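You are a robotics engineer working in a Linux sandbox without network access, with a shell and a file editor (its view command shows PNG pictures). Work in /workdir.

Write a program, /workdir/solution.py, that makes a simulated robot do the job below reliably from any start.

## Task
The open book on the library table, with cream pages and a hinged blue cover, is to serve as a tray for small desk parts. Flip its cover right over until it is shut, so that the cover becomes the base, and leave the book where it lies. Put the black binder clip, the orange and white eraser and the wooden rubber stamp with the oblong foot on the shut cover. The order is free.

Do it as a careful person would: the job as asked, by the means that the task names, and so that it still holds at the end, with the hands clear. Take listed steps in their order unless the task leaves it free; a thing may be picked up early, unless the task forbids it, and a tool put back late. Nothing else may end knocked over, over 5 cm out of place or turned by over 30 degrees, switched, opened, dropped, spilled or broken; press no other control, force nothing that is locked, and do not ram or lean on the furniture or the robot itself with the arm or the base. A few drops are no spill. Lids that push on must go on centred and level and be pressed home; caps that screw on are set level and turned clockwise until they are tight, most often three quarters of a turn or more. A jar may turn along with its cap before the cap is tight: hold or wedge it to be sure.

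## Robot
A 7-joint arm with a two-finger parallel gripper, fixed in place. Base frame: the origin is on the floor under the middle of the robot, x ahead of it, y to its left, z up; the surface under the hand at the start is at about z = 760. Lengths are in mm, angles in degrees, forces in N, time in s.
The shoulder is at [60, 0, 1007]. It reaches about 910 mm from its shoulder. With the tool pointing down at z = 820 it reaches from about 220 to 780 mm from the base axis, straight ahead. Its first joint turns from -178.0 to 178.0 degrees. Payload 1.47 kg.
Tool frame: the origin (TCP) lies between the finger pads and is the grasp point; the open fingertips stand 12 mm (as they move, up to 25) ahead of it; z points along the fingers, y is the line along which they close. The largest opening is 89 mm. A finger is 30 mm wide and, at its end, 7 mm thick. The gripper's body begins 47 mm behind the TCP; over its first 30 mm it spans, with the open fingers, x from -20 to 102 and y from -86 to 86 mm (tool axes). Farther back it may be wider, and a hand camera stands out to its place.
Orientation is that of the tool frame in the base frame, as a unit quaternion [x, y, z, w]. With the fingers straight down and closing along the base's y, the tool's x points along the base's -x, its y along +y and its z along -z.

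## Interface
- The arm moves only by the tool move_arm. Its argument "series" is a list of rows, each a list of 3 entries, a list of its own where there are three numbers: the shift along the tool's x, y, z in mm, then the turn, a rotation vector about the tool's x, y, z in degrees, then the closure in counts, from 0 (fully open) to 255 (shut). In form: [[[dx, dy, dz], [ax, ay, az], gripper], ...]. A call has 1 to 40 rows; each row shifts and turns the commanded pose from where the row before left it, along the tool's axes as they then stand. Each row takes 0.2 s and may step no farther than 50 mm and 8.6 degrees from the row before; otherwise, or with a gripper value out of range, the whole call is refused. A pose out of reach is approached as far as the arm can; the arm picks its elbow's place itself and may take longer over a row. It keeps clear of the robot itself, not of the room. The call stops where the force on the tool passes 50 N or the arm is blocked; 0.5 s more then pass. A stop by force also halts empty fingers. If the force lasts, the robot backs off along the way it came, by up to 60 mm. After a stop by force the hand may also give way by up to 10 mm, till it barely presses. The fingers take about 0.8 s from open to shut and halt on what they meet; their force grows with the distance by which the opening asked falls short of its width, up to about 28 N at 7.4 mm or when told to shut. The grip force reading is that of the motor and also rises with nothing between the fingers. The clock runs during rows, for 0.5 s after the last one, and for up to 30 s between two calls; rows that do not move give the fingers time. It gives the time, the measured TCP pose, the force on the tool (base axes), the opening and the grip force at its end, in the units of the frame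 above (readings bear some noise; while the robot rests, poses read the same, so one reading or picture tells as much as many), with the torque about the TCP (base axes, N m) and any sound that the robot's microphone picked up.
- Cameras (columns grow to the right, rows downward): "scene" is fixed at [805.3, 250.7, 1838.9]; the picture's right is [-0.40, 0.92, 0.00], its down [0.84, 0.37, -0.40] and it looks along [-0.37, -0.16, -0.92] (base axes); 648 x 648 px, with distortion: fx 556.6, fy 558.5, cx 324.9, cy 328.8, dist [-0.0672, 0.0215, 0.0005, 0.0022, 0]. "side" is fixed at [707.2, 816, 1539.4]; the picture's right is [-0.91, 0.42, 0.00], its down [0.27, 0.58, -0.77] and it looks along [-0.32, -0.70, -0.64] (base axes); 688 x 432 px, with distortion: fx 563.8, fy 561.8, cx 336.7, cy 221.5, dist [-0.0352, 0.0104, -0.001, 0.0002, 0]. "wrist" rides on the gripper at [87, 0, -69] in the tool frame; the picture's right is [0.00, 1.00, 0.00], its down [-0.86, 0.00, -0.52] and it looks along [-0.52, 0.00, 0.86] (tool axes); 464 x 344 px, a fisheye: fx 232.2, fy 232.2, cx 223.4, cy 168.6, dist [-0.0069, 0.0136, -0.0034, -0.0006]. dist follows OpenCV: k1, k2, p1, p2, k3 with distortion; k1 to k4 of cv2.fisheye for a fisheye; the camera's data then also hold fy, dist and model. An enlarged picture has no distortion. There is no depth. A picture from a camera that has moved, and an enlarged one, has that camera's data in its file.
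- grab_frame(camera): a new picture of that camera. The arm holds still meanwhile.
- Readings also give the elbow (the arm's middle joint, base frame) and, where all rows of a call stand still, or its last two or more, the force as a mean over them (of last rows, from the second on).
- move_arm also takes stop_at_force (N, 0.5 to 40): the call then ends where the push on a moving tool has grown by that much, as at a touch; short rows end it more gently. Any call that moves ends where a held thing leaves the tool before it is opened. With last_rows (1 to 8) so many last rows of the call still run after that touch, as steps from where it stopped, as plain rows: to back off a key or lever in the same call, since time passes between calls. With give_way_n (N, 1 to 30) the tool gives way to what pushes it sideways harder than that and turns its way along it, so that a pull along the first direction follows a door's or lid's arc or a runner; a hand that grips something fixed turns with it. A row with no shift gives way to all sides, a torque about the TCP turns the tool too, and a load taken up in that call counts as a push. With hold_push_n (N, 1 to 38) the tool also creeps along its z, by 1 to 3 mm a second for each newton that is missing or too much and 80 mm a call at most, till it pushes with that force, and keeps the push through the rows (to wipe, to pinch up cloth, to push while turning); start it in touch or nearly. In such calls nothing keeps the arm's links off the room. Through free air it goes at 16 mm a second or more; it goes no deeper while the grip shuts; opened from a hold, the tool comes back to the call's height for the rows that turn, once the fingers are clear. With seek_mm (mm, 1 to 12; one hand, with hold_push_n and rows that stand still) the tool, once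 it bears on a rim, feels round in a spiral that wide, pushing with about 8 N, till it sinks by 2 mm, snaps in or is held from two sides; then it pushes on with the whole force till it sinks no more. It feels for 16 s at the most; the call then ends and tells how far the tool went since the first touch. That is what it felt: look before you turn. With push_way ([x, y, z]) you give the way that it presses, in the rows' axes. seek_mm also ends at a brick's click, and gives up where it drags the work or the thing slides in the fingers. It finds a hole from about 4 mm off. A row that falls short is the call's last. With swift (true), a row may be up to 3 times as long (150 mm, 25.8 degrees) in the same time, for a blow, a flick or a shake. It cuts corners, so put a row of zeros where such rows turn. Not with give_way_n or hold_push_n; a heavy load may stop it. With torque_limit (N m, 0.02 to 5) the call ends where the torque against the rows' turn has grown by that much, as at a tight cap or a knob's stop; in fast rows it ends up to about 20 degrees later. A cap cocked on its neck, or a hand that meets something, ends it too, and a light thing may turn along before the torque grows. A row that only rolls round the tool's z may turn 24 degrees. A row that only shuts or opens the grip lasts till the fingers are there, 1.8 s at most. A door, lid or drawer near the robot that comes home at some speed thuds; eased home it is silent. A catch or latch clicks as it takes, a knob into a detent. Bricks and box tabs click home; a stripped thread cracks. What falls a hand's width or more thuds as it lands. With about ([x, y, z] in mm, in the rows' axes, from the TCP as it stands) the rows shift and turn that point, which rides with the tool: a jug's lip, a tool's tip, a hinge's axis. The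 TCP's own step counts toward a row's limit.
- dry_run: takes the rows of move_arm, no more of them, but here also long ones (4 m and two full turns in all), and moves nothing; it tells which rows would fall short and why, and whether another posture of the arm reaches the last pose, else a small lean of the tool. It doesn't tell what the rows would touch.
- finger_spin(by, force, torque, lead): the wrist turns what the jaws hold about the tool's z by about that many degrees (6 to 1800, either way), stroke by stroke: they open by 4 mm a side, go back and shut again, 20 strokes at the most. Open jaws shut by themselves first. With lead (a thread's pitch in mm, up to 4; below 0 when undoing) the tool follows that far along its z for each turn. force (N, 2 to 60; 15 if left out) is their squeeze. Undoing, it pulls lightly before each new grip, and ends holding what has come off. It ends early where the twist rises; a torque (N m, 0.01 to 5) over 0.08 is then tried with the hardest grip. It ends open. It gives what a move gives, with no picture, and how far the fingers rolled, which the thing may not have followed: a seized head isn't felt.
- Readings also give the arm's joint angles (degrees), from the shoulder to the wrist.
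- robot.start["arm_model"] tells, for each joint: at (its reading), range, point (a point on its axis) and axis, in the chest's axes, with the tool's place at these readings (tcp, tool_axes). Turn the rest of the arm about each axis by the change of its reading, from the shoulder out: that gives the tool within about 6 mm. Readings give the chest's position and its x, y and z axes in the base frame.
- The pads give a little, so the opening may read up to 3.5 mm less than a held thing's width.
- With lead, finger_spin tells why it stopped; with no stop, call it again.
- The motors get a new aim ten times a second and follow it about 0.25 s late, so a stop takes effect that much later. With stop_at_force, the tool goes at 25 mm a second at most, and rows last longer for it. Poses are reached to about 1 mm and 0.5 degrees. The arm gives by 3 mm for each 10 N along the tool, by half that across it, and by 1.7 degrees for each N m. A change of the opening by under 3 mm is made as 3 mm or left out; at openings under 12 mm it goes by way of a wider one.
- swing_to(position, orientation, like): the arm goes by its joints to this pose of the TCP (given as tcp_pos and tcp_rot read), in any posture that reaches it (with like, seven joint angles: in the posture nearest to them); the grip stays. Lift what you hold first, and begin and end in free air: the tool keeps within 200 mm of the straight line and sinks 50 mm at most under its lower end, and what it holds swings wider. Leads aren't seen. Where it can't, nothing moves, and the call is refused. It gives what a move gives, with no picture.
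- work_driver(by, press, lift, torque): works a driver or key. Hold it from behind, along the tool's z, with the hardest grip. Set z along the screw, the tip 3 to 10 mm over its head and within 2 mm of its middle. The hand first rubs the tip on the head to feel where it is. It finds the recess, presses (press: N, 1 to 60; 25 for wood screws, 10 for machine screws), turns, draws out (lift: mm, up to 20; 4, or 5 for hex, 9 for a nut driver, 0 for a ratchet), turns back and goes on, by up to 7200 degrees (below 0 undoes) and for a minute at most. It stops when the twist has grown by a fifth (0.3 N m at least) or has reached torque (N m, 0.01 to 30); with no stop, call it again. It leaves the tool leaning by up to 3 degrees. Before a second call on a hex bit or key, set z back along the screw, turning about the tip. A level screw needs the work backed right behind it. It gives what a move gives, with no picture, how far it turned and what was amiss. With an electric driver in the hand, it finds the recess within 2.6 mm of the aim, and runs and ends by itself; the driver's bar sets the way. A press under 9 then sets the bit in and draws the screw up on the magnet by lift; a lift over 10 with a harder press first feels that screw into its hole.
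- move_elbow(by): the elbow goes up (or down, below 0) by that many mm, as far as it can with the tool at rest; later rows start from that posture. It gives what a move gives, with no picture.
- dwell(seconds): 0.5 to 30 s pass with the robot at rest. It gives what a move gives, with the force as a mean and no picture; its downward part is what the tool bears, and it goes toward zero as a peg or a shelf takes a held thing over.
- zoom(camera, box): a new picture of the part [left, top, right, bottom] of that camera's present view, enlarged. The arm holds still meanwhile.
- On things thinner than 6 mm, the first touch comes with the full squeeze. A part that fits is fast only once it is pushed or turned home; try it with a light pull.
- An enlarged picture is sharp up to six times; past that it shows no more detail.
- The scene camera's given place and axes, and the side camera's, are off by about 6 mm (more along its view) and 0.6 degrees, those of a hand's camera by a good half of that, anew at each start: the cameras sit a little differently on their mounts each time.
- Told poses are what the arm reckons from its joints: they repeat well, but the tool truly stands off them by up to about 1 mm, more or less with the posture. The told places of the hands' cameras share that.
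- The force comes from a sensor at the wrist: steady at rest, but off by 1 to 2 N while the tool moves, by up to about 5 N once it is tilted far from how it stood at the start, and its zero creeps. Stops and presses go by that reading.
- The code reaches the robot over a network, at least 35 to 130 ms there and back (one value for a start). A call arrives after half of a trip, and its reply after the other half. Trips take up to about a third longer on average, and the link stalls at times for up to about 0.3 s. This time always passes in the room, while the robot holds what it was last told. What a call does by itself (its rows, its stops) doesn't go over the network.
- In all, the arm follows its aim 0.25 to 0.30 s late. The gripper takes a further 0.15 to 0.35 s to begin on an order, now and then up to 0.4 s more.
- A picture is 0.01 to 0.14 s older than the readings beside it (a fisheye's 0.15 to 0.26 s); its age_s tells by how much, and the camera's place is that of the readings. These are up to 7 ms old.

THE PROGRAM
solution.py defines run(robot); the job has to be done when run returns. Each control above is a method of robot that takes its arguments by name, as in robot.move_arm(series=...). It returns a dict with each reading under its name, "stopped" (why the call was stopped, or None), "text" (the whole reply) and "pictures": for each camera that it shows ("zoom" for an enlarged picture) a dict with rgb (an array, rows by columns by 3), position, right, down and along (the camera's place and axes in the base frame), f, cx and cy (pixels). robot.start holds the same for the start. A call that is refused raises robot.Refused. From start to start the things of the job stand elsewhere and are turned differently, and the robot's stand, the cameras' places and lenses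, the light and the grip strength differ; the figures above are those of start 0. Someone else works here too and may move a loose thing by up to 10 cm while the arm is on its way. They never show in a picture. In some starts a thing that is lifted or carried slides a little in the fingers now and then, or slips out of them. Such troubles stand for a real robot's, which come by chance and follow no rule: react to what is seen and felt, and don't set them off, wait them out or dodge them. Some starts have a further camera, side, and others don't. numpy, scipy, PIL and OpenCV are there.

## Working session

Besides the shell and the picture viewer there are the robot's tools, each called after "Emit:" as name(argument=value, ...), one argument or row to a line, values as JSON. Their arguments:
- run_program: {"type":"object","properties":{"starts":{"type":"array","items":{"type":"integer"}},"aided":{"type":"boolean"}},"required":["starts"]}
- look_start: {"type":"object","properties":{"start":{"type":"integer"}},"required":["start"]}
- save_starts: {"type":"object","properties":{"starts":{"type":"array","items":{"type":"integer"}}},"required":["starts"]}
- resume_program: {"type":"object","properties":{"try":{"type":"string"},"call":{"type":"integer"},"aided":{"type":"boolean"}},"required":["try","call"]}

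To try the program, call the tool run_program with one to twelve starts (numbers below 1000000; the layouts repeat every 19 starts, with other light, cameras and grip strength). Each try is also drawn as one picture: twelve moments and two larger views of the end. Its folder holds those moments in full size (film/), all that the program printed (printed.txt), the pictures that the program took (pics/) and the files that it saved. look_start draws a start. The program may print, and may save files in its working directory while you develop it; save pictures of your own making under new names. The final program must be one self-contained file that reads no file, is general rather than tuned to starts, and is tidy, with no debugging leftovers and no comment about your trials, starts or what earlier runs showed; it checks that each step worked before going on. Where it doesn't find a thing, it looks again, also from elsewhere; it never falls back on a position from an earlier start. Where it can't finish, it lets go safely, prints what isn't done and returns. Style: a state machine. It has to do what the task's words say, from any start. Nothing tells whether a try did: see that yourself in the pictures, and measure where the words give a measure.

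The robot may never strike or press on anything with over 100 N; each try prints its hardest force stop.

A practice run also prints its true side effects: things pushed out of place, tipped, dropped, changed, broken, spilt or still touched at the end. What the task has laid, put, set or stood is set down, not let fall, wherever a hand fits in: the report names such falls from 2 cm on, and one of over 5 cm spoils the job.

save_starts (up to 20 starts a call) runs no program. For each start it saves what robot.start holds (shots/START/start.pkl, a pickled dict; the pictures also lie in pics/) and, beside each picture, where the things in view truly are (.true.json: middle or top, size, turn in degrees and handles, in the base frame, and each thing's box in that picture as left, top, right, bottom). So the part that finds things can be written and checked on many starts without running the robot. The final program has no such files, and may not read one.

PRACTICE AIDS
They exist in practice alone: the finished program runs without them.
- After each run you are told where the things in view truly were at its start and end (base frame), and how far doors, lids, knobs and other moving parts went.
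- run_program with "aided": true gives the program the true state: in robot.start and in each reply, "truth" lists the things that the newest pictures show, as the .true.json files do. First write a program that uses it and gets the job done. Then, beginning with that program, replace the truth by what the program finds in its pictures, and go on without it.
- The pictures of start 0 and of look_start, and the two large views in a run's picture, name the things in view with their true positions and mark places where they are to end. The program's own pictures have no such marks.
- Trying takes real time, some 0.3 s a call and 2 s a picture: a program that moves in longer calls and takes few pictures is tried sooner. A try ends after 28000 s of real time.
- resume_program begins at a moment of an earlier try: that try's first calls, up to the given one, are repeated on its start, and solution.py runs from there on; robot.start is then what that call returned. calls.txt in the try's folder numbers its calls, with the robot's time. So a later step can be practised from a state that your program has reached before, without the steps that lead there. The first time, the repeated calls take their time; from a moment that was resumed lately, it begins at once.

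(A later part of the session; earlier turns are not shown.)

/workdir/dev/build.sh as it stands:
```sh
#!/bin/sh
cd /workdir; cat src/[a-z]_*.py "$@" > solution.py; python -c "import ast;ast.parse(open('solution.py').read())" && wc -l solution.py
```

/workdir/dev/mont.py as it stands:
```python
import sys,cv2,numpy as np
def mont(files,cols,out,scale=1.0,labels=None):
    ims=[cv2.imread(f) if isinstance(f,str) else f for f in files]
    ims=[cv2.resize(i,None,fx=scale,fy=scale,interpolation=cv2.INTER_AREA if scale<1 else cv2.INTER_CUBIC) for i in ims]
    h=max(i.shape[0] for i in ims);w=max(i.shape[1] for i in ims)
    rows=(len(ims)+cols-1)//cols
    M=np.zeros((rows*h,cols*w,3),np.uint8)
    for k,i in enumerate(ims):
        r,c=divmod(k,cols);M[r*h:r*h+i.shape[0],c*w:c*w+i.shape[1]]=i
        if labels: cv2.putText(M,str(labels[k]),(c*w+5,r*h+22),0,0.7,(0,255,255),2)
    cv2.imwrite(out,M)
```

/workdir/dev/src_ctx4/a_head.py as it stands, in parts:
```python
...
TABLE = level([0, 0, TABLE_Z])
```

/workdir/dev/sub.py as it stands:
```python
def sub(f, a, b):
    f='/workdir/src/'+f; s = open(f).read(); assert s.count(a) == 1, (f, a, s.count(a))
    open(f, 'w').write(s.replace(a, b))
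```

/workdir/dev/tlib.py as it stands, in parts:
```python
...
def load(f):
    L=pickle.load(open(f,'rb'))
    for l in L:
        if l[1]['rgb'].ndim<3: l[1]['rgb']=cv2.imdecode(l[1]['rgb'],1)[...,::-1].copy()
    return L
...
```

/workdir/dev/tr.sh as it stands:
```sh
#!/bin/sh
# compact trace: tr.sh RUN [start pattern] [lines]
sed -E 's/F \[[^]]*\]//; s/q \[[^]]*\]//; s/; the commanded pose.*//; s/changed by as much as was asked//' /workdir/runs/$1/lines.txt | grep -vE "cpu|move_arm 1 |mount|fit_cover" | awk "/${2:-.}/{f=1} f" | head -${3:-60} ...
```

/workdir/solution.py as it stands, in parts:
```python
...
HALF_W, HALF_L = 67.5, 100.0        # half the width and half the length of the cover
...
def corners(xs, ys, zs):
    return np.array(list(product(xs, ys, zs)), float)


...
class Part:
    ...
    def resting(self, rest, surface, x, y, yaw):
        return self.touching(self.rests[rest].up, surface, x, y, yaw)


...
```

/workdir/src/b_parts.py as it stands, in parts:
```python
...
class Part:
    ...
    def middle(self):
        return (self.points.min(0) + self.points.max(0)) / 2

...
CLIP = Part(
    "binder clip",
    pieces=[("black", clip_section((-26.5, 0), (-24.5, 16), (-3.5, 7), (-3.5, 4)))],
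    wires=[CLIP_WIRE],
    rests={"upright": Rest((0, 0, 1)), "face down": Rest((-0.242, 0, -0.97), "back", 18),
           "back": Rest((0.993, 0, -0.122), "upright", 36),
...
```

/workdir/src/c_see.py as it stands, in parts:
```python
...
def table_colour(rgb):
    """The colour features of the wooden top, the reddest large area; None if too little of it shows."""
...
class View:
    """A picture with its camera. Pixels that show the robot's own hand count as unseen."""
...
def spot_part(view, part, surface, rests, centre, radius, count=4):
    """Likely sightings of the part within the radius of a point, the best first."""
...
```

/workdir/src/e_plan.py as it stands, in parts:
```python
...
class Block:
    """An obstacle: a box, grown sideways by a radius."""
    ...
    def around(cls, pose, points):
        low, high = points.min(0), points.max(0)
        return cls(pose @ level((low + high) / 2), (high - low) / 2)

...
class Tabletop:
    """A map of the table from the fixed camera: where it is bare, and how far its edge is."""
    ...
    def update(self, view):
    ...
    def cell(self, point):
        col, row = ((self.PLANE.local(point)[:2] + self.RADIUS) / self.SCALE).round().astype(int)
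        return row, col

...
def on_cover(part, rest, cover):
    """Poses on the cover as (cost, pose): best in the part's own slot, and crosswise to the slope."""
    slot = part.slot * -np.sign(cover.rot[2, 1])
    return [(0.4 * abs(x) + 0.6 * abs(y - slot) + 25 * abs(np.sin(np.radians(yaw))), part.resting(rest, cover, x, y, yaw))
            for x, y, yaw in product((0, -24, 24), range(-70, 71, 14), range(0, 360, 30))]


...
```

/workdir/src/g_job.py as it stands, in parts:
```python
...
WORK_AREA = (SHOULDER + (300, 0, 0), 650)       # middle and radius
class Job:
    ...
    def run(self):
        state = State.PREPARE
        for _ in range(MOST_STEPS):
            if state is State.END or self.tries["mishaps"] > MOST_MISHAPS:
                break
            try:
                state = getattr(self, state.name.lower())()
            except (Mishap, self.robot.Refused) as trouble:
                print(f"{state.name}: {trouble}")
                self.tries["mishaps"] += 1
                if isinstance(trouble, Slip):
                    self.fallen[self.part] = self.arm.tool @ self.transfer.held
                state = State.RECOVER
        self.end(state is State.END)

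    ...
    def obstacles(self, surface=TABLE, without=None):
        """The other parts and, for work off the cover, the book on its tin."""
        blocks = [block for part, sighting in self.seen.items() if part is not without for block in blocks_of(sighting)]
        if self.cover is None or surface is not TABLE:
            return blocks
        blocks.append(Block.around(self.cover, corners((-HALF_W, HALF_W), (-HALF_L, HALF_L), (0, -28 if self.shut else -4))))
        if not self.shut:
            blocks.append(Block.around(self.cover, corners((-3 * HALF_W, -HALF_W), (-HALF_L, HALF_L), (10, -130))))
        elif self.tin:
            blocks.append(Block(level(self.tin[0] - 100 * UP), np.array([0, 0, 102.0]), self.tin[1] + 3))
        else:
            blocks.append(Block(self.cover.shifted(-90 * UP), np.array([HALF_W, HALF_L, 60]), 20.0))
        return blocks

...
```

```bash
cd /workdir && dev/tr.sh 025_start64 "drop eraser" 48 | cut -c1-185; echo ....; dev/tr.sh 025_start65 ">> find_part eraser" 22 | cut -c1-185; echo ....;  dev/tr.sh 025_start64 "drop rubber" 60 | tail -36 | cut -c1-185
```

```text
   drop eraser row 14/20 at [548.0, 294.0, 889.0] yaw 126 -> [586.0, 243.0, 766.0] yaw -170.0 tilt 180
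>> recover eraser call 41 pic 20
   call 42 move_arm 4 72.6 [553.8, 295.7, 968.1]  w 0.0   
>> inspect call 42 pic 20
   call 43 move_arm 6 75.2 [420.0, 290.4, 1135.1]  w 0.0   
   fit eraser upright q0.62 [561.1, 265.0, 872.7] [('uprigh', 607), ('left s', 586), ('bare e', 221)] ('err', [-24.9, 22.0, 106.7], 'tilt', 180)
   fit eraser upright q0.00 [228.7, 286.9, 935.9] [('uprigh', 0), ('left s', 0), ('sleeve', 0)] ('err', [-357.3, 43.9, 169.9], 'tilt', 180)
>> find_part eraser call 47 pic 23
   call 48 move_arm 6 81.2 [520.5, 217.3, 991.7]  w 88.7   
   fit eraser upright q0.95 [586.6, 243.5, 766.0] [('uprigh', 1613), ('left s', 900), ('sleeve', 371)] ('err', [0.6, 0.5, 0.0], 'tilt', 180)
>> aim eraser call 50 pic 25
   call 51 move_arm 17 87.3 [602.4, 270.2, 877.7]  w 88.7   
   fit eraser upright q0.86 [587.2, 243.4, 766.0] [('uprigh', 1486), ('left s', 1375), ('bare e', 261)] ('err', [1.2, 0.4, 0.0], 'tilt', 180)
   plan w 62 89.0 tilt 19 roll -71 -99 over -60 -> left side [586.6, 243.5, 12.1]
>> aim eraser call 53 pic 27
   call 54 move_arm 2 90.8 [598.8, 276.8, 875.1]  w 88.7   
   plan w 62 89.0 tilt 23 roll -71 -99 over -54 -> left side [587.2, 243.4, 11.6]
>> grip eraser call 54 pic 27
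   call 55 move_arm 18 95.0 [587.1, 243.4, 792.8]  w 88.7   
   call 59 move_arm 5 100.9 [597.2, 277.8, 869.4]  w 88.7   
>> recover eraser call 59 pic 28
   call 60 move_arm 4 102.3 [604.6, 298.2, 920.1]  w 88.7   
>> inspect call 60 pic 28
   call 61 move_arm 16 106.2 [417.7, 291.8, 1134.9]  w 88.7   
   fit eraser left side q0.62 [533.0, 261.4, 884.3] [('left s', 566), ('uprigh', 490), ('bare e', 134)] ('err', [-22.0, 26.4, 118.3], 'tilt', 180)
>> find_part eraser call 64 pic 31
   call 65 move_arm 6 109.4 [520.0, 211.7, 992.0]  w 88.7   
   fit eraser upright q0.94 [553.2, 234.6, 766.0] [('uprigh', 1619), ('left s', 903), ('sleeve', 474)] ('err', [-1.8, -0.4, 0.0], 'tilt', 180)
>> aim eraser call 67 pic 33
   call 69 move_arm 11 116.7 [589.0, 223.0, 875.7]  w 50.0   
   fit eraser upright q0.89 [553.6, 234.4, 766.0] [('uprigh', 1300), ('left s', 746), ('bare e', 535)] ('err', [-1.4, -0.6, 0.0], 'tilt', 180)
   plan w 22 50 tilt 23 roll 10 1 over -85 -> face down [620.0, 10.0, 6.0]
>> aim eraser call 71 pic 35
   call 72 move_arm 2 120.3 [595.3, 232.9, 873.6]  w 50.0   
   plan w 22 50 tilt 26 roll 12 2 over -59 -> face down [620.0, 20.0, 6.0]
>> grip eraser call 72 pic 35
   call 73 move_arm 19 125.5 [555.3, 234.2, 790.8]  w 50.0   
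>> carry eraser call 75 pic 36
   call 76 move_arm 11 130.9 [622.7, 19.2, 817.6]  w 22.9   
>> set_down eraser call 76 pic 36
   call 77 move_arm 27 135.5 [623.0, 19.8, 791.4]  w 22.3  stopped in row 20: the force on the tool 
   call 79 move_arm 4 138.2 [645.7, 20.0, 840.6]  w 38.0   
>> find_part eraser call 79 pic 36
   call 80 move_arm 10 140.8 [545.0, 17.6, 991.4]  w 38.0   
   fit eraser upright q0.94 [621.3, 20.5, 766.0] [('uprigh', 1634), ('left s', 907), ('sleeve', 380)] ('err', [0.3, 0.5, -1.0], 'tilt', 175)
>> aim eraser call 83 pic 38
   call 84 move_arm 18 150.6 [620.8, 44.4, 871.2]  w 88.7   
   fit eraser upright q0.88 [621.2, 19.7, 766.0] [('uprigh', 1559), ('left s', 1470), ('bare e', 269)] ('err', [0.2, -0.3, -1.0], 'tilt', 175)
....
>> find_part eraser call 29 pic 14
   call 30 move_arm 7 56.6 [510.8, 231.9, 989.9]  w 88.8   
   fit eraser upright q0.95 [581.0, 268.0, 766.0] [('uprigh', 1646)] ('err', [-1.0, -2.0, 0.0], 'tilt', 0)
>> aim eraser call 32 pic 16
   call 34 move_arm 10 61.7 [581.8, 268.4, 877.3]  w 49.9   
   fit eraser upright q0.89 [580.7, 267.0, 766.0] [('uprigh', 1470)] ('err', [-1.3, -3.0, 0.0], 'tilt', 0)
   plan w 22 50 tilt 0 roll -40 89 over -125 -> upright [-0.0, -56.0, 6.0]
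>> aim eraser call 36 pic 18
   call 37 move_arm 2 63.7 [581.0, 266.8, 876.1]  w 49.9   
   plan w 22 50 tilt 0 roll -40 89 over -126 -> upright [-0.0, -56.0, 6.0]
>> grip eraser call 37 pic 18
   call 38 move_arm 18 67.9 [580.8, 266.4, 786.1]  w 49.9   
   call 40 move_arm 5 69.7 [580.1, 267.3, 876.5]  w 49.9   
>> find_part eraser call 40 pic 19
   call 41 move_arm 11 72.6 [513.5, 233.2, 991.0]  w 49.9   
   fit eraser upright q0.93 [496.5, 235.3, 766.0] [('uprigh', 1604)] ('err', [-2.5, -1.7, 0.0], 'tilt', 0)
>> aim eraser call 44 pic 21
   call 45 move_arm 15 79.0 [503.8, 231.8, 872.0]  w 88.8   
   fit eraser upright q0.93 [497.0, 238.5, 766.0] [('uprigh', 1749)] ('err', [-2.0, 1.5, 0.0], 'tilt', 0)
   plan w 62 89.0 tilt 5 roll 49 -1 over -201 -> upright [-0.0, -56.0, 6.0]
>> aim eraser call 47 pic 23
   call 48 move_arm 2 81.1 [504.4, 235.7, 873.3]  w 88.8   
....
   call 242 move_arm 26 421.7 [594.2, 175.6, 811.9]  w 30.1  stopped in row 19: the force on the tool 
   call 244 move_arm 4 424.4 [597.0, 156.7, 863.2]  w 46.1   
>> find_part rubber stamp call 244 pic 105
   call 245 move_arm 21 429.3 [519.3, 173.5, 1007.4]  w 46.1   
   fit rubber stamp short side q0.94 [589.8, 200.8, 782.6] [('short ', 2307), ('uprigh', 1406), ('label ', 1139)] ('err', [-0.2, 0.8, 0.6], 'tilt', 109)
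>> aim rubber stamp call 248 pic 107
   call 250 move_arm 18 438.1 [587.3, 218.3, 894.3]  w 58.0   
   fit rubber stamp short side q0.47 [590.1, 200.4, 782.6] [('short ', 379), ('label ', 214), ('label ', 210)] ('err', [0.1, 0.4, 0.6], 'tilt', 109)
   plan w 30 58 tilt 25 roll -73 -96 over -123 -> upright [589.8, 200.8, 46.1]
>> aim rubber stamp call 252 pic 109
   call 253 move_arm 2 440.9 [586.5, 216.8, 893.3]  w 58.0   
   plan w 30 58 tilt 25 roll -73 -96 over -122 -> upright [590.1, 200.4, 46.1]
>> grip rubber stamp call 253 pic 109
   call 254 move_arm 18 445.1 [593.7, 179.3, 810.9]  w 58.0   
   call 256 move_arm 5 447.0 [586.6, 218.5, 894.1]  w 58.0   
>> find_part rubber stamp call 256 pic 110
   call 257 move_arm 18 451.3 [520.1, 173.5, 1006.8]  w 58.0   
   fit rubber stamp short side q0.94 [590.2, 200.9, 782.6] [('short ', 2299), ('uprigh', 1411), ('label ', 1144)] ('err', [0.2, 0.9, 0.6], 'tilt', 109)
>> aim rubber stamp call 260 pic 112
   call 262 move_arm 18 459.7 [587.5, 218.2, 892.6]  w 58.0   
   fit rubber stamp short side q0.46 [591.5, 199.8, 782.6] [('short ', 350), ('label ', 214), ('uprigh', 209)] ('err', [1.5, -0.2, 0.6], 'tilt', 109)
   plan w 30 58 tilt 25 roll -73 -96 over -122 -> upright [590.2, 200.9, 46.1]
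>> aim rubber stamp call 264 pic 114
   call 265 move_arm 2 462.6 [586.2, 216.5, 893.7]  w 58.0   
   plan w 30 58 tilt 25 roll -77 -97 over -128 -> upright [591.5, 199.8, 46.1]
>> grip rubber stamp call 265 pic 114
   call 266 move_arm 19 467.0 [596.9, 179.2, 811.4]  w 58.0   
>> carry rubber stamp call 268 pic 115
   call 269 move_arm 20 473.4 [597.4, 171.1, 811.1]  w 30.1   
>> set_down rubber stamp call 269 pic 115
   call 270 move_arm 27 478.0 [596.8, 170.6, 784.4]  w 30.1  stopped in row 20: the force on the tool 
   call 272 move_arm 4 480.7 [605.8, 121.5, 808.4]  w 46.1   
>> find_part rubber stamp call 272 pic 115
   call 273 move_arm 20 485.5 [522.0, 173.4, 1031.4]  w 46.1   
   fit rubber stamp upright q0.97 [594.3, 185.8, 799.0] [('uprigh', 1988), ('short ', 1211), ('label ', 800)] ('err', [0.3, 0.8, 0.0], 'tilt', 0)
>> aim rubber stamp call 276 pic 117
```

```bash
cd /workdir && dev/build.sh && awk 'length>120{print FILENAME": "FNR": "length}' src/*.py; python -m pyflakes solution.py 2>&1 | head; python -m pycodestyle --version 2>&1 | head -1
python - <<'E'
import ast,re,collections
src=open('/workdir/solution.py').read(); t=ast.parse(src)
names=set()
for n in ast.walk(t):
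    if isinstance(n,(ast.FunctionDef,ast.ClassDef)): names.add(n.name)
    elif isinstance(n,ast.Name) and isinstance(n.ctx,ast.Store): names.add(n.id)
    elif isinstance(n,ast.Attribute) and isinstance(n.ctx,ast.Store): names.add(n.attr)
    elif isinstance(n,ast.alias): names.add(n.asname or n.name)
    elif isinstance(n,ast.arg): names.add(n.arg)
print([n for n in sorted(names) if len(re.findall(r'\b'+n+r'\b',src))<2])
for f in ast.walk(t):
    if isinstance(f,ast.FunctionDef):
        st={n.id for n in ast.walk(f) if isinstance(n,ast.Name) and isinstance(n.ctx,ast.Store)}|{a.arg for a in f.args.args}
        ld={n.id for n in ast.walk(f) if isinstance(n,ast.Name) and isinstance(n.ctx,ast.Load)}
        if st-ld-{'_','self'}: print(f.name,st-ld-{'_','self'})
E
grep -n -i -E "trial|start [0-9]|earlier|debug|truth|TODO" solution.py; tail -c 200 solution.py | cat -A | tail -5
```

```text
1661 solution.py
src/e_plan.py: 275: 122
src/g_job.py: 64: 125
python3.13: No module named pyflakes
python3.13: No module named pycodestyle
['__matmul__', 'aim', 'calibrate', 'find_book', 'find_part', 'inspect', 'prepare', 'push_free', 'recover', 'set_down', 'shut_cover']
        print("Not done: " + "; ".join(missing) if missing else "Done: the book is shut, with all three parts on it.")$
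$
$
def run(robot):$
    Job(robot).run()$
```

```bash
cd /workdir/dev && python - <<'E'
from sub import sub
sub('e_plan.py','''    return [(0.4 * abs(x) + 0.6 * abs(y - slot) + 25 * abs(np.sin(np.radians(yaw))), part.resting(rest, cover, x, y, yaw))
''','''    return [(0.4 * abs(x) + 0.6 * abs(y - slot) + 25 * abs(np.sin(np.radians(yaw))),
             part.resting(rest, cover, x, y, yaw))
''')
sub('g_job.py','''        blocks.append(Block.around(self.cover, corners((-HALF_W, HALF_W), (-HALF_L, HALF_L), (0, -28 if self.shut else -4))))
''','''        thickness = 28 if self.shut else 4
        blocks.append(Block.around(self.cover, corners((-HALF_W, HALF_W), (-HALF_L, HALF_L), (0, -thickness))))
''')
sub('g_job.py','''            except (Mishap, self.robot.Refused) as trouble:
                print(f"{state.name}: {trouble}")''','''            except (Mishap, self.robot.Refused, ValueError, cv2.error) as trouble:
                print(f"{state.name}: {trouble}")''')
E
cd /workdir; dev/build.sh; awk 'length>120' solution.py; cp solution.py dev/final_v1.py
```

```text
1663 solution.py
```

Emit:
run_program(
  starts=[100,101,102,103,104,105,106,107,108,109,110,111],
  aided=false,
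)

```text
start 100: the program ran to its end; ended at 170 s after 104 calls; force stops 0; side effects: none; picture: runs/026_start100/film.png
truly, at the start (base frame, mm): book cover middle [354.0, 410.0, 883.0], turned to 185.0 degrees (shut 0.0, open 185.0); binder clip middle [568.0, -36.0, 768.0], turned -38.0 degrees; eraser middle [662.0, 46.0, 766.0], turned 142.0 degrees; rubber stamp middle [870.0, -92.0, 799.0], turned 1.0 degrees
truly, at the end (base frame, mm): book cover middle [451.0, 314.0, 882.0], turned to -0.0 degrees (shut 0.0, open 185.0); binder clip middle [412.0, 277.0, 902.0], turned -135.0 degrees; eraser middle [491.0, 354.0, 878.0], turned 134.0 degrees; rubber stamp middle [456.0, 317.0, 922.0], turned -46.0 degrees; book middle [447.0, 315.0, 869.0], turned -46.0 degrees; lid middle [408.0, 302.0, 847.0], turned -45.0 degrees; biscuit tin middle [408.0, 302.0, 802.0], turned -45.0 degrees
truly, parts that move: book cover turns from 0 (shut) to 185 (open) degrees: 185 at the start, -0 to 185 on the way, -0 at the end; kitchen scale tare button slides from 0 (shut) to 2 (open) mm: -0 at the start, -0 to -0 on the way, -0 at the end; kettle switch turns from 0 (shut) to 14 (open) degrees: 0 at the start, 0 to 0 on the way, 0 at the end
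GRIP: the eraser was not between the fingers
Done: the book is shut, with all three parts on it.

start 101: the program ran to its end; ended at 151 s after 87 calls; force stops 0; side effects: none; picture: runs/026_start101/film.png
truly, at the start (base frame, mm): book cover middle [354.0, 339.0, 883.0], turned to 185.0 degrees (shut 0.0, open 185.0); binder clip middle [636.0, -169.0, 768.0], turned 1.0 degrees; eraser middle [591.0, -10.0, 766.0], turned -33.0 degrees; rubber stamp middle [803.0, -107.0, 799.0], turned -69.0 degrees; book middle [446.0, 245.0, 870.0], turned -45.0 degrees; lid middle [408.0, 231.0, 848.0], turned -45.0 degrees; biscuit tin middle [408.0, 231.0, 802.0], turned -45.0 degrees
truly, at the end (base frame, mm): book cover middle [451.0, 243.0, 882.0], turned to -0.0 degrees (shut 0.0, open 185.0); binder clip middle [412.0, 210.0, 902.0], turned 45.0 degrees; eraser middle [491.0, 286.0, 878.0], turned -46.0 degrees; rubber stamp middle [459.0, 248.0, 921.0], turned -45.0 degrees; book middle [446.0, 245.0, 869.0], turned -46.0 degrees; lid middle [408.0, 231.0, 847.0], turned -45.0 degrees; biscuit tin middle [408.0, 231.0, 802.0], turned -45.0 degrees
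truly, parts that move: book cover turns from 0 (shut) to 185 (open) degrees: 185 at the start, -0 to 185 on the way, -0 at the end; kitchen scale tare button slides from 0 (shut) to 2 (open) mm: -0 at the start, -0 to -0 on the way, -0 at the end; middle table drawer slides from 0 (shut) to 281 (open) mm: 0 at the start, 0 to 0 on the way, 0 at the end; left table drawer slides from 0 (shut) to 281 (open) mm: 0 at the start, 0 to 0 on the way, 0 at the end; kettle switch turns from 0 (shut) to 14 (open) degrees: 0 at the start, 0 to 0 on the way, 0 at the end
Done: the book is shut, with all three parts on it.

start 102: the program ran to its end; ended at 154 s after 91 calls; force stops 0; side effects: none; picture: runs/026_start102/film.png
truly, at the start (base frame, mm): book cover middle [354.0, 410.0, 883.0], turned to 185.0 degrees (shut 0.0, open 185.0); binder clip middle [508.0, 40.0, 768.0], turned -174.0 degrees; eraser middle [806.0, 7.0, 766.0], turned 87.0 degrees; rubber stamp middle [706.0, -139.0, 799.0], turned -103.0 degrees
truly, at the end (base frame, mm): book cover middle [451.0, 314.0, 882.0], turned to -0.0 degrees (shut 0.0, open 185.0); binder clip middle [414.0, 281.0, 901.0], turned 45.0 degrees; eraser middle [489.0, 354.0, 879.0], turned 134.0 degrees; rubber stamp middle [458.0, 326.0, 921.0], turned -55.0 degrees; book middle [447.0, 315.0, 869.0], turned -46.0 degrees; lid middle [408.0, 302.0, 847.0], turned -45.0 degrees; biscuit tin middle [408.0, 302.0, 802.0], turned -45.0 degrees
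truly, parts that move: book cover turns from 0 (shut) to 185 (open) degrees: 185 at the start, -0 to 185 on the way, -0 at the end; kitchen scale tare button slides from 0 (shut) to 2 (open) mm: -0 at the start, -0 to -0 on the way, -0 at the end; kettle switch turns from 0 (shut) to 14 (open) degrees: 0 at the start, 0 to 0 on the way, 0 at the end; kettle lid turns from 0 (shut) to 82 (open) degrees: -0 at the start, -0 to -0 on the way, -0 at the end
Done: the book is shut, with all three parts on it.

start 103: the program ran to its end; ended at 182 s after 105 calls; force stops 0; side effects: none; picture: runs/026_start103/film.png
truly, at the start (base frame, mm): book cover middle [319.0, 445.0, 883.0], turned to 185.0 degrees (shut 0.0, open 185.0); binder clip middle [705.0, -6.0, 768.0], turned -41.0 degrees; eraser middle [582.0, 269.0, 766.0], turned -112.0 degrees; rubber stamp middle [586.0, -81.0, 799.0], turned 128.0 degrees
truly, at the end (base frame, mm): book cover middle [416.0, 349.0, 882.0], turned to -0.0 degrees (shut 0.0, open 185.0); binder clip middle [378.0, 312.0, 902.0], turned -135.0 degrees; eraser middle [456.0, 391.0, 878.0], turned 134.0 degrees; rubber stamp middle [423.0, 354.0, 921.0], turned 133.0 degrees; book middle [411.0, 350.0, 869.0], turned -46.0 degrees; lid middle [373.0, 337.0, 847.0], turned -45.0 degrees; biscuit tin middle [373.0, 337.0, 802.0], turned -45.0 degrees
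truly, parts that move: book cover turns from 0 (shut) to 185 (open) degrees: 185 at the start, -0 to 185 on the way, -0 at the end; kitchen scale tare button slides from 0 (shut) to 2 (open) mm: -0 at the start, -0 to -0 on the way, -0 at the end; kettle switch turns from 0 (shut) to 14 (open) degrees: 0 at the start, 0 to 0 on the way, 0 at the end
FIND_PART: the arm fell short of its goal
Done: the book is shut, with all three parts on it.

start 104: the program ran to its end; ended at 151 s after 90 calls; force stops 0; side effects: none; picture: runs/026_start104/film.png
truly, at the start (base frame, mm): book cover middle [354.0, 410.0, 883.0], turned to 185.0 degrees (shut 0.0, open 185.0); binder clip middle [678.0, -41.0, 768.0], turned -158.0 degrees; eraser middle [562.0, 183.0, 766.0], turned 14.0 degrees; rubber stamp middle [603.0, 96.0, 799.0], turned -54.0 degrees
truly, at the end (base frame, mm): book cover middle [451.0, 314.0, 882.0], turned to -0.0 degrees (shut 0.0, open 185.0); binder clip middle [413.0, 279.0, 902.0], turned -135.0 degrees; eraser middle [492.0, 356.0, 878.0], turned -46.0 degrees; rubber stamp middle [459.0, 319.0, 921.0], turned -49.0 degrees; book middle [447.0, 315.0, 869.0], turned -46.0 degrees; lid middle [408.0, 302.0, 847.0], turned -45.0 degrees; biscuit tin middle [408.0, 302.0, 802.0], turned -45.0 degrees
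truly, parts that move: book cover turns from 0 (shut) to 185 (open) degrees: 185 at the start, -0 to 185 on the way, -0 at the end; left table drawer slides from 0 (shut) to 281 (open) mm: 0 at the start, 0 to 0 on the way, 0 at the end; kitchen scale tare button slides from 0 (shut) to 2 (open) mm: -0 at the start, -0 to -0 on the way, -0 at the end
Done: the book is shut, with all three parts on it.

start 105: the program ran to its end; ended at 153 s after 88 calls; force stops 0; side effects: none; picture: runs/026_start105/film.png
truly, at the start (base frame, mm): book cover middle [390.0, 446.0, 883.0], turned to 185.0 degrees (shut 0.0, open 185.0); binder clip middle [552.0, 70.0, 768.0], turned 82.0 degrees; eraser middle [589.0, 181.0, 766.0], turned -47.0 degrees; rubber stamp middle [851.0, -17.0, 799.0], turned 150.0 degrees; book middle [481.0, 351.0, 870.0], turned -45.0 degrees; lid middle [443.0, 337.0, 848.0], turned -45.0 degrees; biscuit tin middle [443.0, 337.0, 802.0], turned -45.0 degrees
truly, at the end (base frame, mm): book cover middle [486.0, 350.0, 882.0], turned to -0.0 degrees (shut 0.0, open 185.0); binder clip middle [449.0, 312.0, 902.0], turned 45.0 degrees; eraser middle [528.0, 388.0, 878.0], turned -46.0 degrees; rubber stamp middle [493.0, 349.0, 922.0], turned 137.0 degrees; book middle [482.0, 351.0, 869.0], turned -46.0 degrees; lid middle [443.0, 337.0, 847.0], turned -45.0 degrees; biscuit tin middle [443.0, 337.0, 802.0], turned -45.0 degrees
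truly, parts that move: book cover turns from 0 (shut) to 185 (open) degrees: 185 at the start, -0 to 185 on the way, -0 at the end; left table drawer slides from 0 (shut) to 281 (open) mm: 0 at the start, 0 to 0 on the way, 0 at the end; middle table drawer slides from 0 (shut) to 281 (open) mm: 0 at the start, 0 to 0 on the way, 0 at the end; kitchen scale tare button slides from 0 (shut) to 2 (open) mm: -0 at the start, -0 to -0 on the way, -0 at the end; kettle switch turns from 0 (shut) to 14 (open) degrees: 0 at the start, 0 to 0 on the way, 0 at the end
Done: the book is shut, with all three parts on it.

start 106: the program ran to its end; ended at 157 s after 95 calls; force stops 0; side effects: none; picture: runs/026_start106/film.png
truly, at the start (base frame, mm): book cover middle [354.0, 410.0, 883.0], turned to 185.0 degrees (shut 0.0, open 185.0); binder clip middle [618.0, 111.0, 768.0], turned 154.0 degrees; eraser middle [568.0, 233.0, 766.0], turned -136.0 degrees; rubber stamp middle [515.0, 149.0, 799.0], turned 81.0 degrees
truly, at the end (base frame, mm): book cover middle [451.0, 314.0, 882.0], turned to -0.0 degrees (shut 0.0, open 185.0); binder clip middle [414.0, 278.0, 902.0], turned 45.0 degrees; eraser middle [492.0, 355.0, 878.0], turned 134.0 degrees; rubber stamp middle [460.0, 321.0, 921.0], turned 141.0 degrees; book middle [446.0, 315.0, 869.0], turned -45.0 degrees; lid middle [408.0, 302.0, 847.0], turned -45.0 degrees; biscuit tin middle [408.0, 302.0, 802.0], turned -45.0 degrees
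truly, parts that move: book cover turns from 0 (shut) to 185 (open) degrees: 185 at the start, -0 to 185 on the way, -0 at the end; left table drawer slides from 0 (shut) to 281 (open) mm: 0 at the start, 0 to 0 on the way, 0 at the end; kitchen scale tare button slides from 0 (shut) to 2 (open) mm: -0 at the start, -0 to -0 on the way, -0 at the end; middle table drawer slides from 0 (shut) to 281 (open) mm: 0 at the start, 0 to 0 on the way, 0 at the end; desk lamp switch slides from 0 (shut) to 2 (open) mm: -0 at the start, -0 to -0 on the way, -0 at the end
Done: the book is shut, with all three parts on it.

start 107: the program ran to its end; ended at 149 s after 89 calls; force stops 0; side effects: none; picture: runs/026_start107/film.png
truly, at the start (base frame, mm): book cover middle [425.0, 410.0, 883.0], turned to 185.0 degrees (shut 0.0, open 185.0); binder clip middle [641.0, -49.0, 768.0], turned 150.0 degrees; eraser middle [783.0, -47.0, 766.0], turned 88.0 degrees; rubber stamp middle [618.0, 211.0, 799.0], turned 98.0 degrees
truly, at the end (base frame, mm): book cover middle [522.0, 314.0, 882.0], turned to -0.0 degrees (shut 0.0, open 185.0); binder clip middle [484.0, 280.0, 901.0], turned 45.0 degrees; eraser middle [560.0, 354.0, 878.0], turned 135.0 degrees; rubber stamp middle [531.0, 321.0, 921.0], turned 136.0 degrees; book middle [517.0, 315.0, 869.0], turned -46.0 degrees; lid middle [479.0, 302.0, 847.0], turned -45.0 degrees; biscuit tin middle [479.0, 302.0, 802.0], turned -45.0 degrees
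truly, parts that move: book cover turns from 0 (shut) to 185 (open) degrees: 185 at the start, -0 to 185 on the way, -0 at the end; left table drawer slides from 0 (shut) to 281 (open) mm: 0 at the start, 0 to 0 on the way, 0 at the end; kitchen scale tare button slides from 0 (shut) to 2 (open) mm: -0 at the start, -0 to -0 on the way, -0 at the end
Done: the book is shut, with all three parts on it.

start 108: the program ran to its end; ended at 154 s after 89 calls; force stops 0; side effects: none; picture: runs/026_start108/film.png
truly, at the start (base frame, mm): book cover middle [284.0, 410.0, 883.0], turned to 185.0 degrees (shut 0.0, open 185.0); binder clip middle [533.0, -82.0, 768.0], turned 147.0 degrees; eraser middle [462.0, 62.0, 766.0], turned 157.0 degrees; rubber stamp middle [643.0, -158.0, 799.0], turned 125.0 degrees; book middle [375.0, 316.0, 870.0], turned -45.0 degrees; lid middle [337.0, 302.0, 848.0], turned -45.0 degrees; biscuit tin middle [337.0, 302.0, 802.0], turned -45.0 degrees
truly, at the end (base frame, mm): book cover middle [380.0, 314.0, 882.0], turned to -0.0 degrees (shut 0.0, open 185.0); binder clip middle [342.0, 277.0, 902.0], turned 45.0 degrees; eraser middle [420.0, 355.0, 878.0], turned 135.0 degrees; rubber stamp middle [389.0, 318.0, 921.0], turned 136.0 degrees; book middle [376.0, 315.0, 869.0], turned -46.0 degrees; lid middle [337.0, 302.0, 847.0], turned -45.0 degrees; biscuit tin middle [337.0, 302.0, 802.0], turned -45.0 degrees
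truly, parts that move: book cover turns from 0 (shut) to 185 (open) degrees: 185 at the start, -0 to 185 on the way, -0 at the end; kitchen scale tare button slides from 0 (shut) to 2 (open) mm: -0 at the start, -0 to -0 on the way, -0 at the end
Done: the book is shut, with all three parts on it.

start 109: the program ran to its end; ended at 145 s after 89 calls; force stops 0; side effects: none; picture: runs/026_start109/film.png
truly, at the start (base frame, mm): book cover middle [354.0, 410.0, 883.0], turned to 185.0 degrees (shut 0.0, open 185.0); binder clip middle [520.0, 164.0, 768.0], turned 161.0 degrees; eraser middle [765.0, -8.0, 766.0], turned -90.0 degrees; rubber stamp middle [644.0, 82.0, 799.0], turned 137.0 degrees; book middle [446.0, 316.0, 870.0], turned -45.0 degrees; lid middle [408.0, 302.0, 848.0], turned -45.0 degrees
truly, at the end (base frame, mm): book cover middle [451.0, 314.0, 882.0], turned to -0.0 degrees (shut 0.0, open 185.0); binder clip middle [414.0, 279.0, 901.0], turned 45.0 degrees; eraser middle [490.0, 356.0, 878.0], turned -46.0 degrees; rubber stamp middle [460.0, 320.0, 921.0], turned 131.0 degrees; book middle [446.0, 315.0, 869.0], turned -46.0 degrees; lid middle [408.0, 302.0, 847.0], turned -45.0 degrees; biscuit tin middle [408.0, 302.0, 802.0], turned -45.0 degrees
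truly, parts that move: book cover turns from 0 (shut) to 185 (open) degrees: 185 at the start, -0 to 185 on the way, -0 at the end; kitchen scale tare button slides from 0 (shut) to 2 (open) mm: -0 at the start, -0 to -0 on the way, -0 at the end; kettle switch turns from 0 (shut) to 14 (open) degrees: 0 at the start, 0 to 0 on the way, 0 at the end
Done: the book is shut, with all three parts on it.

start 110: the program ran to its end; ended at 142 s after 87 calls; force stops 0; side effects: none; picture: runs/026_start110/film.png
truly, at the start (base frame, mm): book cover middle [319.0, 445.0, 883.0], turned to 185.0 degrees (shut 0.0, open 185.0); binder clip middle [525.0, 71.0, 768.0], turned 113.0 degrees; eraser middle [526.0, 221.0, 766.0], turned -66.0 degrees; rubber stamp middle [604.0, 10.0, 799.0], turned -133.0 degrees; book middle [411.0, 351.0, 870.0], turned -45.0 degrees; lid middle [373.0, 337.0, 848.0], turned -45.0 degrees; biscuit tin middle [373.0, 337.0, 802.0], turned -45.0 degrees
truly, at the end (base frame, mm): book cover middle [416.0, 349.0, 882.0], turned to -0.0 degrees (shut 0.0, open 185.0); binder clip middle [379.0, 309.0, 902.0], turned 45.0 degrees; eraser middle [456.0, 388.0, 878.0], turned -46.0 degrees; rubber stamp middle [422.0, 356.0, 921.0], turned -42.0 degrees; book middle [411.0, 350.0, 869.0], turned -46.0 degrees; lid middle [373.0, 337.0, 847.0], turned -45.0 degrees; biscuit tin middle [373.0, 337.0, 802.0], turned -45.0 degrees
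truly, parts that move: book cover turns from 0 (shut) to 185 (open) degrees: 185 at the start, -0 to 185 on the way, -0 at the end; kitchen scale tare button slides from 0 (shut) to 2 (open) mm: -0 at the start, -0 to -0 on the way, -0 at the end
Done: the book is shut, with all three parts on it.

start 111: the program ran to its end; ended at 169 s after 107 calls; force stops 0; side effects: none; picture: runs/026_start111/film.png
truly, at the start (base frame, mm): book cover middle [319.0, 375.0, 883.0], turned to 185.0 degrees (shut 0.0, open 185.0); binder clip middle [513.0, -32.0, 768.0], turned 86.0 degrees; eraser middle [602.0, -78.0, 766.0], turned 72.0 degrees; rubber stamp middle [511.0, 190.0, 799.0], turned -48.0 degrees; book middle [411.0, 280.0, 870.0], turned -45.0 degrees; lid middle [373.0, 267.0, 848.0], turned -45.0 degrees
truly, at the end (base frame, mm): book cover middle [416.0, 279.0, 882.0], turned to -0.0 degrees (shut 0.0, open 185.0); binder clip middle [379.0, 241.0, 902.0], turned 45.0 degrees; eraser middle [457.0, 319.0, 878.0], turned -46.0 degrees; rubber stamp middle [423.0, 282.0, 921.0], turned -47.0 degrees; book middle [411.0, 280.0, 869.0], turned -46.0 degrees; lid middle [373.0, 267.0, 847.0], turned -45.0 degrees; biscuit tin middle [373.0, 267.0, 802.0], turned -45.0 degrees
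truly, parts that move: book cover turns from 0 (shut) to 185 (open) degrees: 185 at the start, -0 to 185 on the way, -0 at the end; left table drawer slides from 0 (shut) to 281 (open) mm: 0 at the start, 0 to 0 on the way, 0 at the end; middle table drawer slides from 0 (shut) to 281 (open) mm: 0 at the start, 0 to 0 on the way, 0 at the end; kitchen scale tare button slides from 0 (shut) to 2 (open) mm: -0 at the start, -0 to -0 on the way, -0 at the end; kettle switch turns from 0 (shut) to 14 (open) degrees: 0 at the start, 0 to 0 on the way, 0 at the end
Done: the book is shut, with all three parts on it.
```

View /workdir/runs/026_start103/film.png

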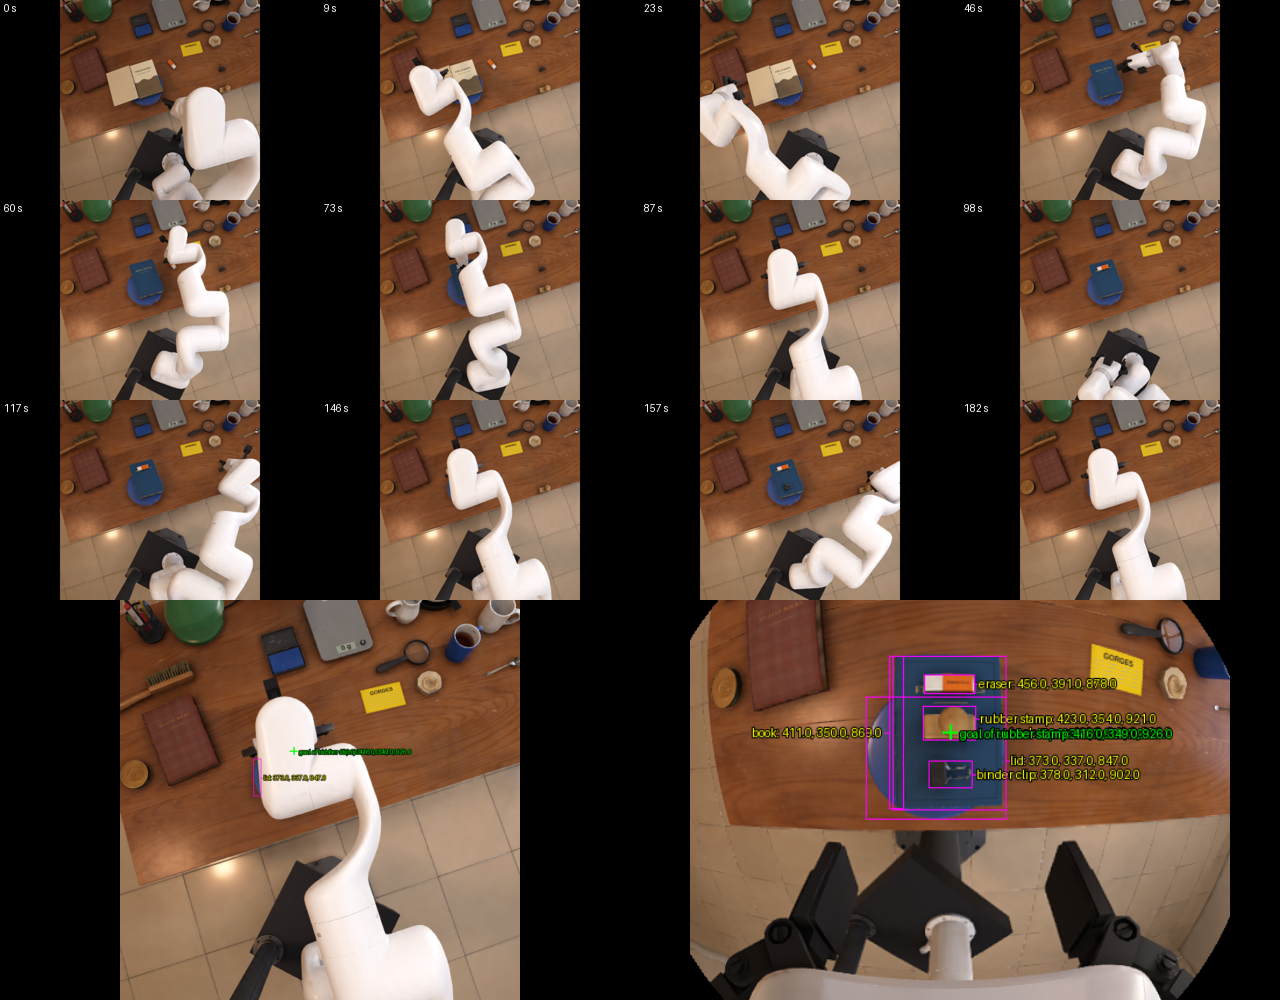

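```bash
cd /workdir; ls runs/026_start103; cut -c1-220 runs/026_start103/calls.txt | sed -n 26,75p
```

```text
calls.txt
film
film.png
pics
printed.txt
solution.py
26 52.2 s grab_frame
27 52.3 s zoom
28 52.4 s grab_frame
29 54.5 s move_arm
30 54.6 s grab_frame
31 54.7 s zoom
32 56.7 s move_arm
33 59.6 s move_arm
34 59.6 s grab_frame
35 59.8 s zoom
36 61.3 s move_arm
37 65.5 s move_arm
38 65.5 s grab_frame
39 67.5 s move_arm
40 73.3 s move_arm
41 78.0 s move_arm
42 79.4 s move_arm
43 80.8 s move_arm
44 85.2 s move_arm
45 86.7 s move_arm
46 86.7 s grab_frame
47 86.8 s zoom
48 87.0 s grab_frame
49 89.1 s move_arm
50 89.2 s grab_frame
51 89.3 s zoom
52 89.4 s zoom
53 89.4 s grab_frame
54 97.6 s move_arm
55 98.6 s move_arm
56 99.5 s move_arm
57 101.2 s move_arm
58 104.2 s swing_to
59 108.7 s move_arm
60 108.7 s grab_frame
61 108.8 s zoom
62 109.4 s grab_frame
63 114.3 s move_arm
64 114.3 s grab_frame
65 114.4 s zoom
66 117.0 s move_arm
67 120.2 s move_arm
68 120.3 s grab_frame
69 120.4 s zoom
70 122.0 s move_arm
71 126.5 s move_arm
72 126.5 s grab_frame
73 127.9 s move_arm
74 132.9 s move_arm
75 137.6 s move_arm
```

```bash
cd /workdir; ls runs/026_start103/pics | grep -v json | tr '\n' ' '; cat > dev/t23.py <<'E'
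from tlib import *
import os
def pic(f):
    j=json.load(open(f[:-4]+'.json')); j['rgb']=cv2.imread(f)[...,::-1].copy(); return j
if __name__=='__main__':
    fs=sorted(glob.glob(f'/workdir/runs/{sys.argv[1]}/pics/*scene.png')); print(json.load(open(fs[0][:-4]+'.json')).keys()); tt=Tabletop()
    for f in fs:
        p=pic(f); v=View(p,table_colour(p['rgb'])); tt.update(v)
        for rests in (['upright'],CLIP.distinct_rests):
            print(os.path.basename(f),[(s.middle[:2].round().tolist(),s.rest,round(s.quality,2),round(float(tt.inland[tt.cell(s.middle)]))) for s in spot_part(v,CLIP,TABLE,rests,*WORK_AREA)])
E
cd dev; python t23.py 026_start103
```

```text
000_scene.png 000_side.png 000_wrist.png 001_scene.png 003_scene.png 005_wrist.png 006_zoom.png 009_wrist.png 010_zoom.png 013_wrist.png 014_zoom.png 017_wrist.png 018_zoom.png 022_wrist.png 033_wrist.png 034_zoom.png 035_scene.png 037_wrist.png 038_zoom.png 042_wrist.png 043_zoom.png 047_wrist.png 058_wrist.png 059_zoom.png 060_scene.png 062_wrist.png 063_zoom.png 064_zoom.png 065_scene.png 074_wrist.png 075_zoom.png 076_scene.png 078_wrist.png 079_zoom.png 083_wrist.png 084_zoom.png 088_wrist.png 100_wrist.png 101_zoom.png 102_scene.png 104_wrist.png 105_zoom.png 108_wrist.png 109_zoom.png 113_wrist.png 125_wrist.png 126_zoom.png dict_keys(['position', 'right', 'down', 'along', 'f', 'cx', 'cy', 'fy', 'dist', 'model', 'age_s'])
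000_scene.png [([702.0, -4.0], 'upright', 0.76, 162), ([826.0, 261.0], 'upright', 0.42, 230), ([71.0, -54.0], 'upright', 0.36, 0), ([368.0, 174.0], 'upright', 0.33, 50)]
000_scene.png [([689.0, -17.0], 'back', 0.81, 140), ([826.0, 261.0], 'upright', 0.42, 230), ([71.0, -54.0], 'upright', 0.36, 0), ([368.0, 174.0], 'upright', 0.33, 50)]
001_scene.png [([702.0, -4.0], 'upright', 0.77, 162), ([826.0, 261.0], 'upright', 0.42, 230), ([71.0, -54.0], 'upright', 0.35, 0), ([368.0, 174.0], 'upright', 0.33, 50)]
001_scene.png [([689.0, -17.0], 'back', 0.81, 140), ([826.0, 261.0], 'upright', 0.42, 230), ([71.0, -54.0], 'upright', 0.35, 0), ([368.0, 174.0], 'upright', 0.33, 50)]
003_scene.png [([681.0, -25.0], 'upright', 0.78, 134), ([77.0, -110.0], 'upright', 0.61, 0), ([826.0, 261.0], 'upright', 0.42, 230), ([318.0, 170.0], 'upright', 0.33, 14)]
003_scene.png [([690.0, -17.0], 'back', 0.81, 140), ([77.0, -110.0], 'upright', 0.61, 0), ([826.0, 261.0], 'upright', 0.42, 230), ([318.0, 170.0], 'upright', 0.33, 14)]
035_scene.png [([702.0, -4.0], 'upright', 0.79, 162), ([407.0, 515.0], 'upright', 0.79, 314), ([826.0, 261.0], 'upright', 0.42, 230), ([615.0, 561.0], 'upright', 0.31, 284)]
035_scene.png [([689.0, -17.0], 'back', 0.8, 140), ([407.0, 515.0], 'upright', 0.79, 314), ([826.0, 261.0], 'upright', 0.42, 230), ([615.0, 561.0], 'upright', 0.31, 284)]
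060_scene.png [([397.0, 508.0], 'upright', 0.8, 306), ([702.0, -4.0], 'upright', 0.79, 162), ([826.0, 261.0], 'upright', 0.42, 230), ([619.0, 548.0], 'upright', 0.31, 286)]
060_scene.png [([397.0, 508.0], 'upright', 0.8, 306), ([689.0, -17.0], 'back', 0.8, 140), ([826.0, 261.0], 'upright', 0.42, 230), ([619.0, 548.0], 'upright', 0.31, 286)]
065_scene.png [([67.0, -68.0], 'upright', 0.83, 0), ([702.0, -4.0], 'upright', 0.75, 162), ([447.0, 471.0], 'upright', 0.75, 316), ([825.0, 262.0], 'upright', 0.42, 240)]
065_scene.png [([67.0, -68.0], 'upright', 0.83, 0), ([689.0, -17.0], 'back', 0.82, 140), ([447.0, 471.0], 'upright', 0.75, 316), ([825.0, 262.0], 'upright', 0.42, 240)]
076_scene.png [([702.0, -4.0], 'upright', 0.78, 162), ([395.0, 510.0], 'upright', 0.7, 298), ([826.0, 261.0], 'upright', 0.42, 230), ([596.0, 552.0], 'upright', 0.38, 306)]
076_scene.png [([689.0, -17.0], 'back', 0.8, 140), ([395.0, 510.0], 'upright', 0.7, 298), ([826.0, 261.0], 'upright', 0.42, 230), ([596.0, 552.0], 'upright', 0.38, 306)]
102_scene.png [([396.0, 509.0], 'upright', 0.75, 306), ([154.0, -113.0], 'upright', 0.7, 0), ([826.0, 261.0], 'upright', 0.42, 230), ([619.0, 549.0], 'upright', 0.39, 286)]
102_scene.png [([396.0, 509.0], 'upright', 0.75, 306), ([139.0, -98.0], 'back', 0.68, 0), ([826.0, 261.0], 'upright', 0.42, 230), ([619.0, 549.0], 'upright', 0.39, 286)]
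```

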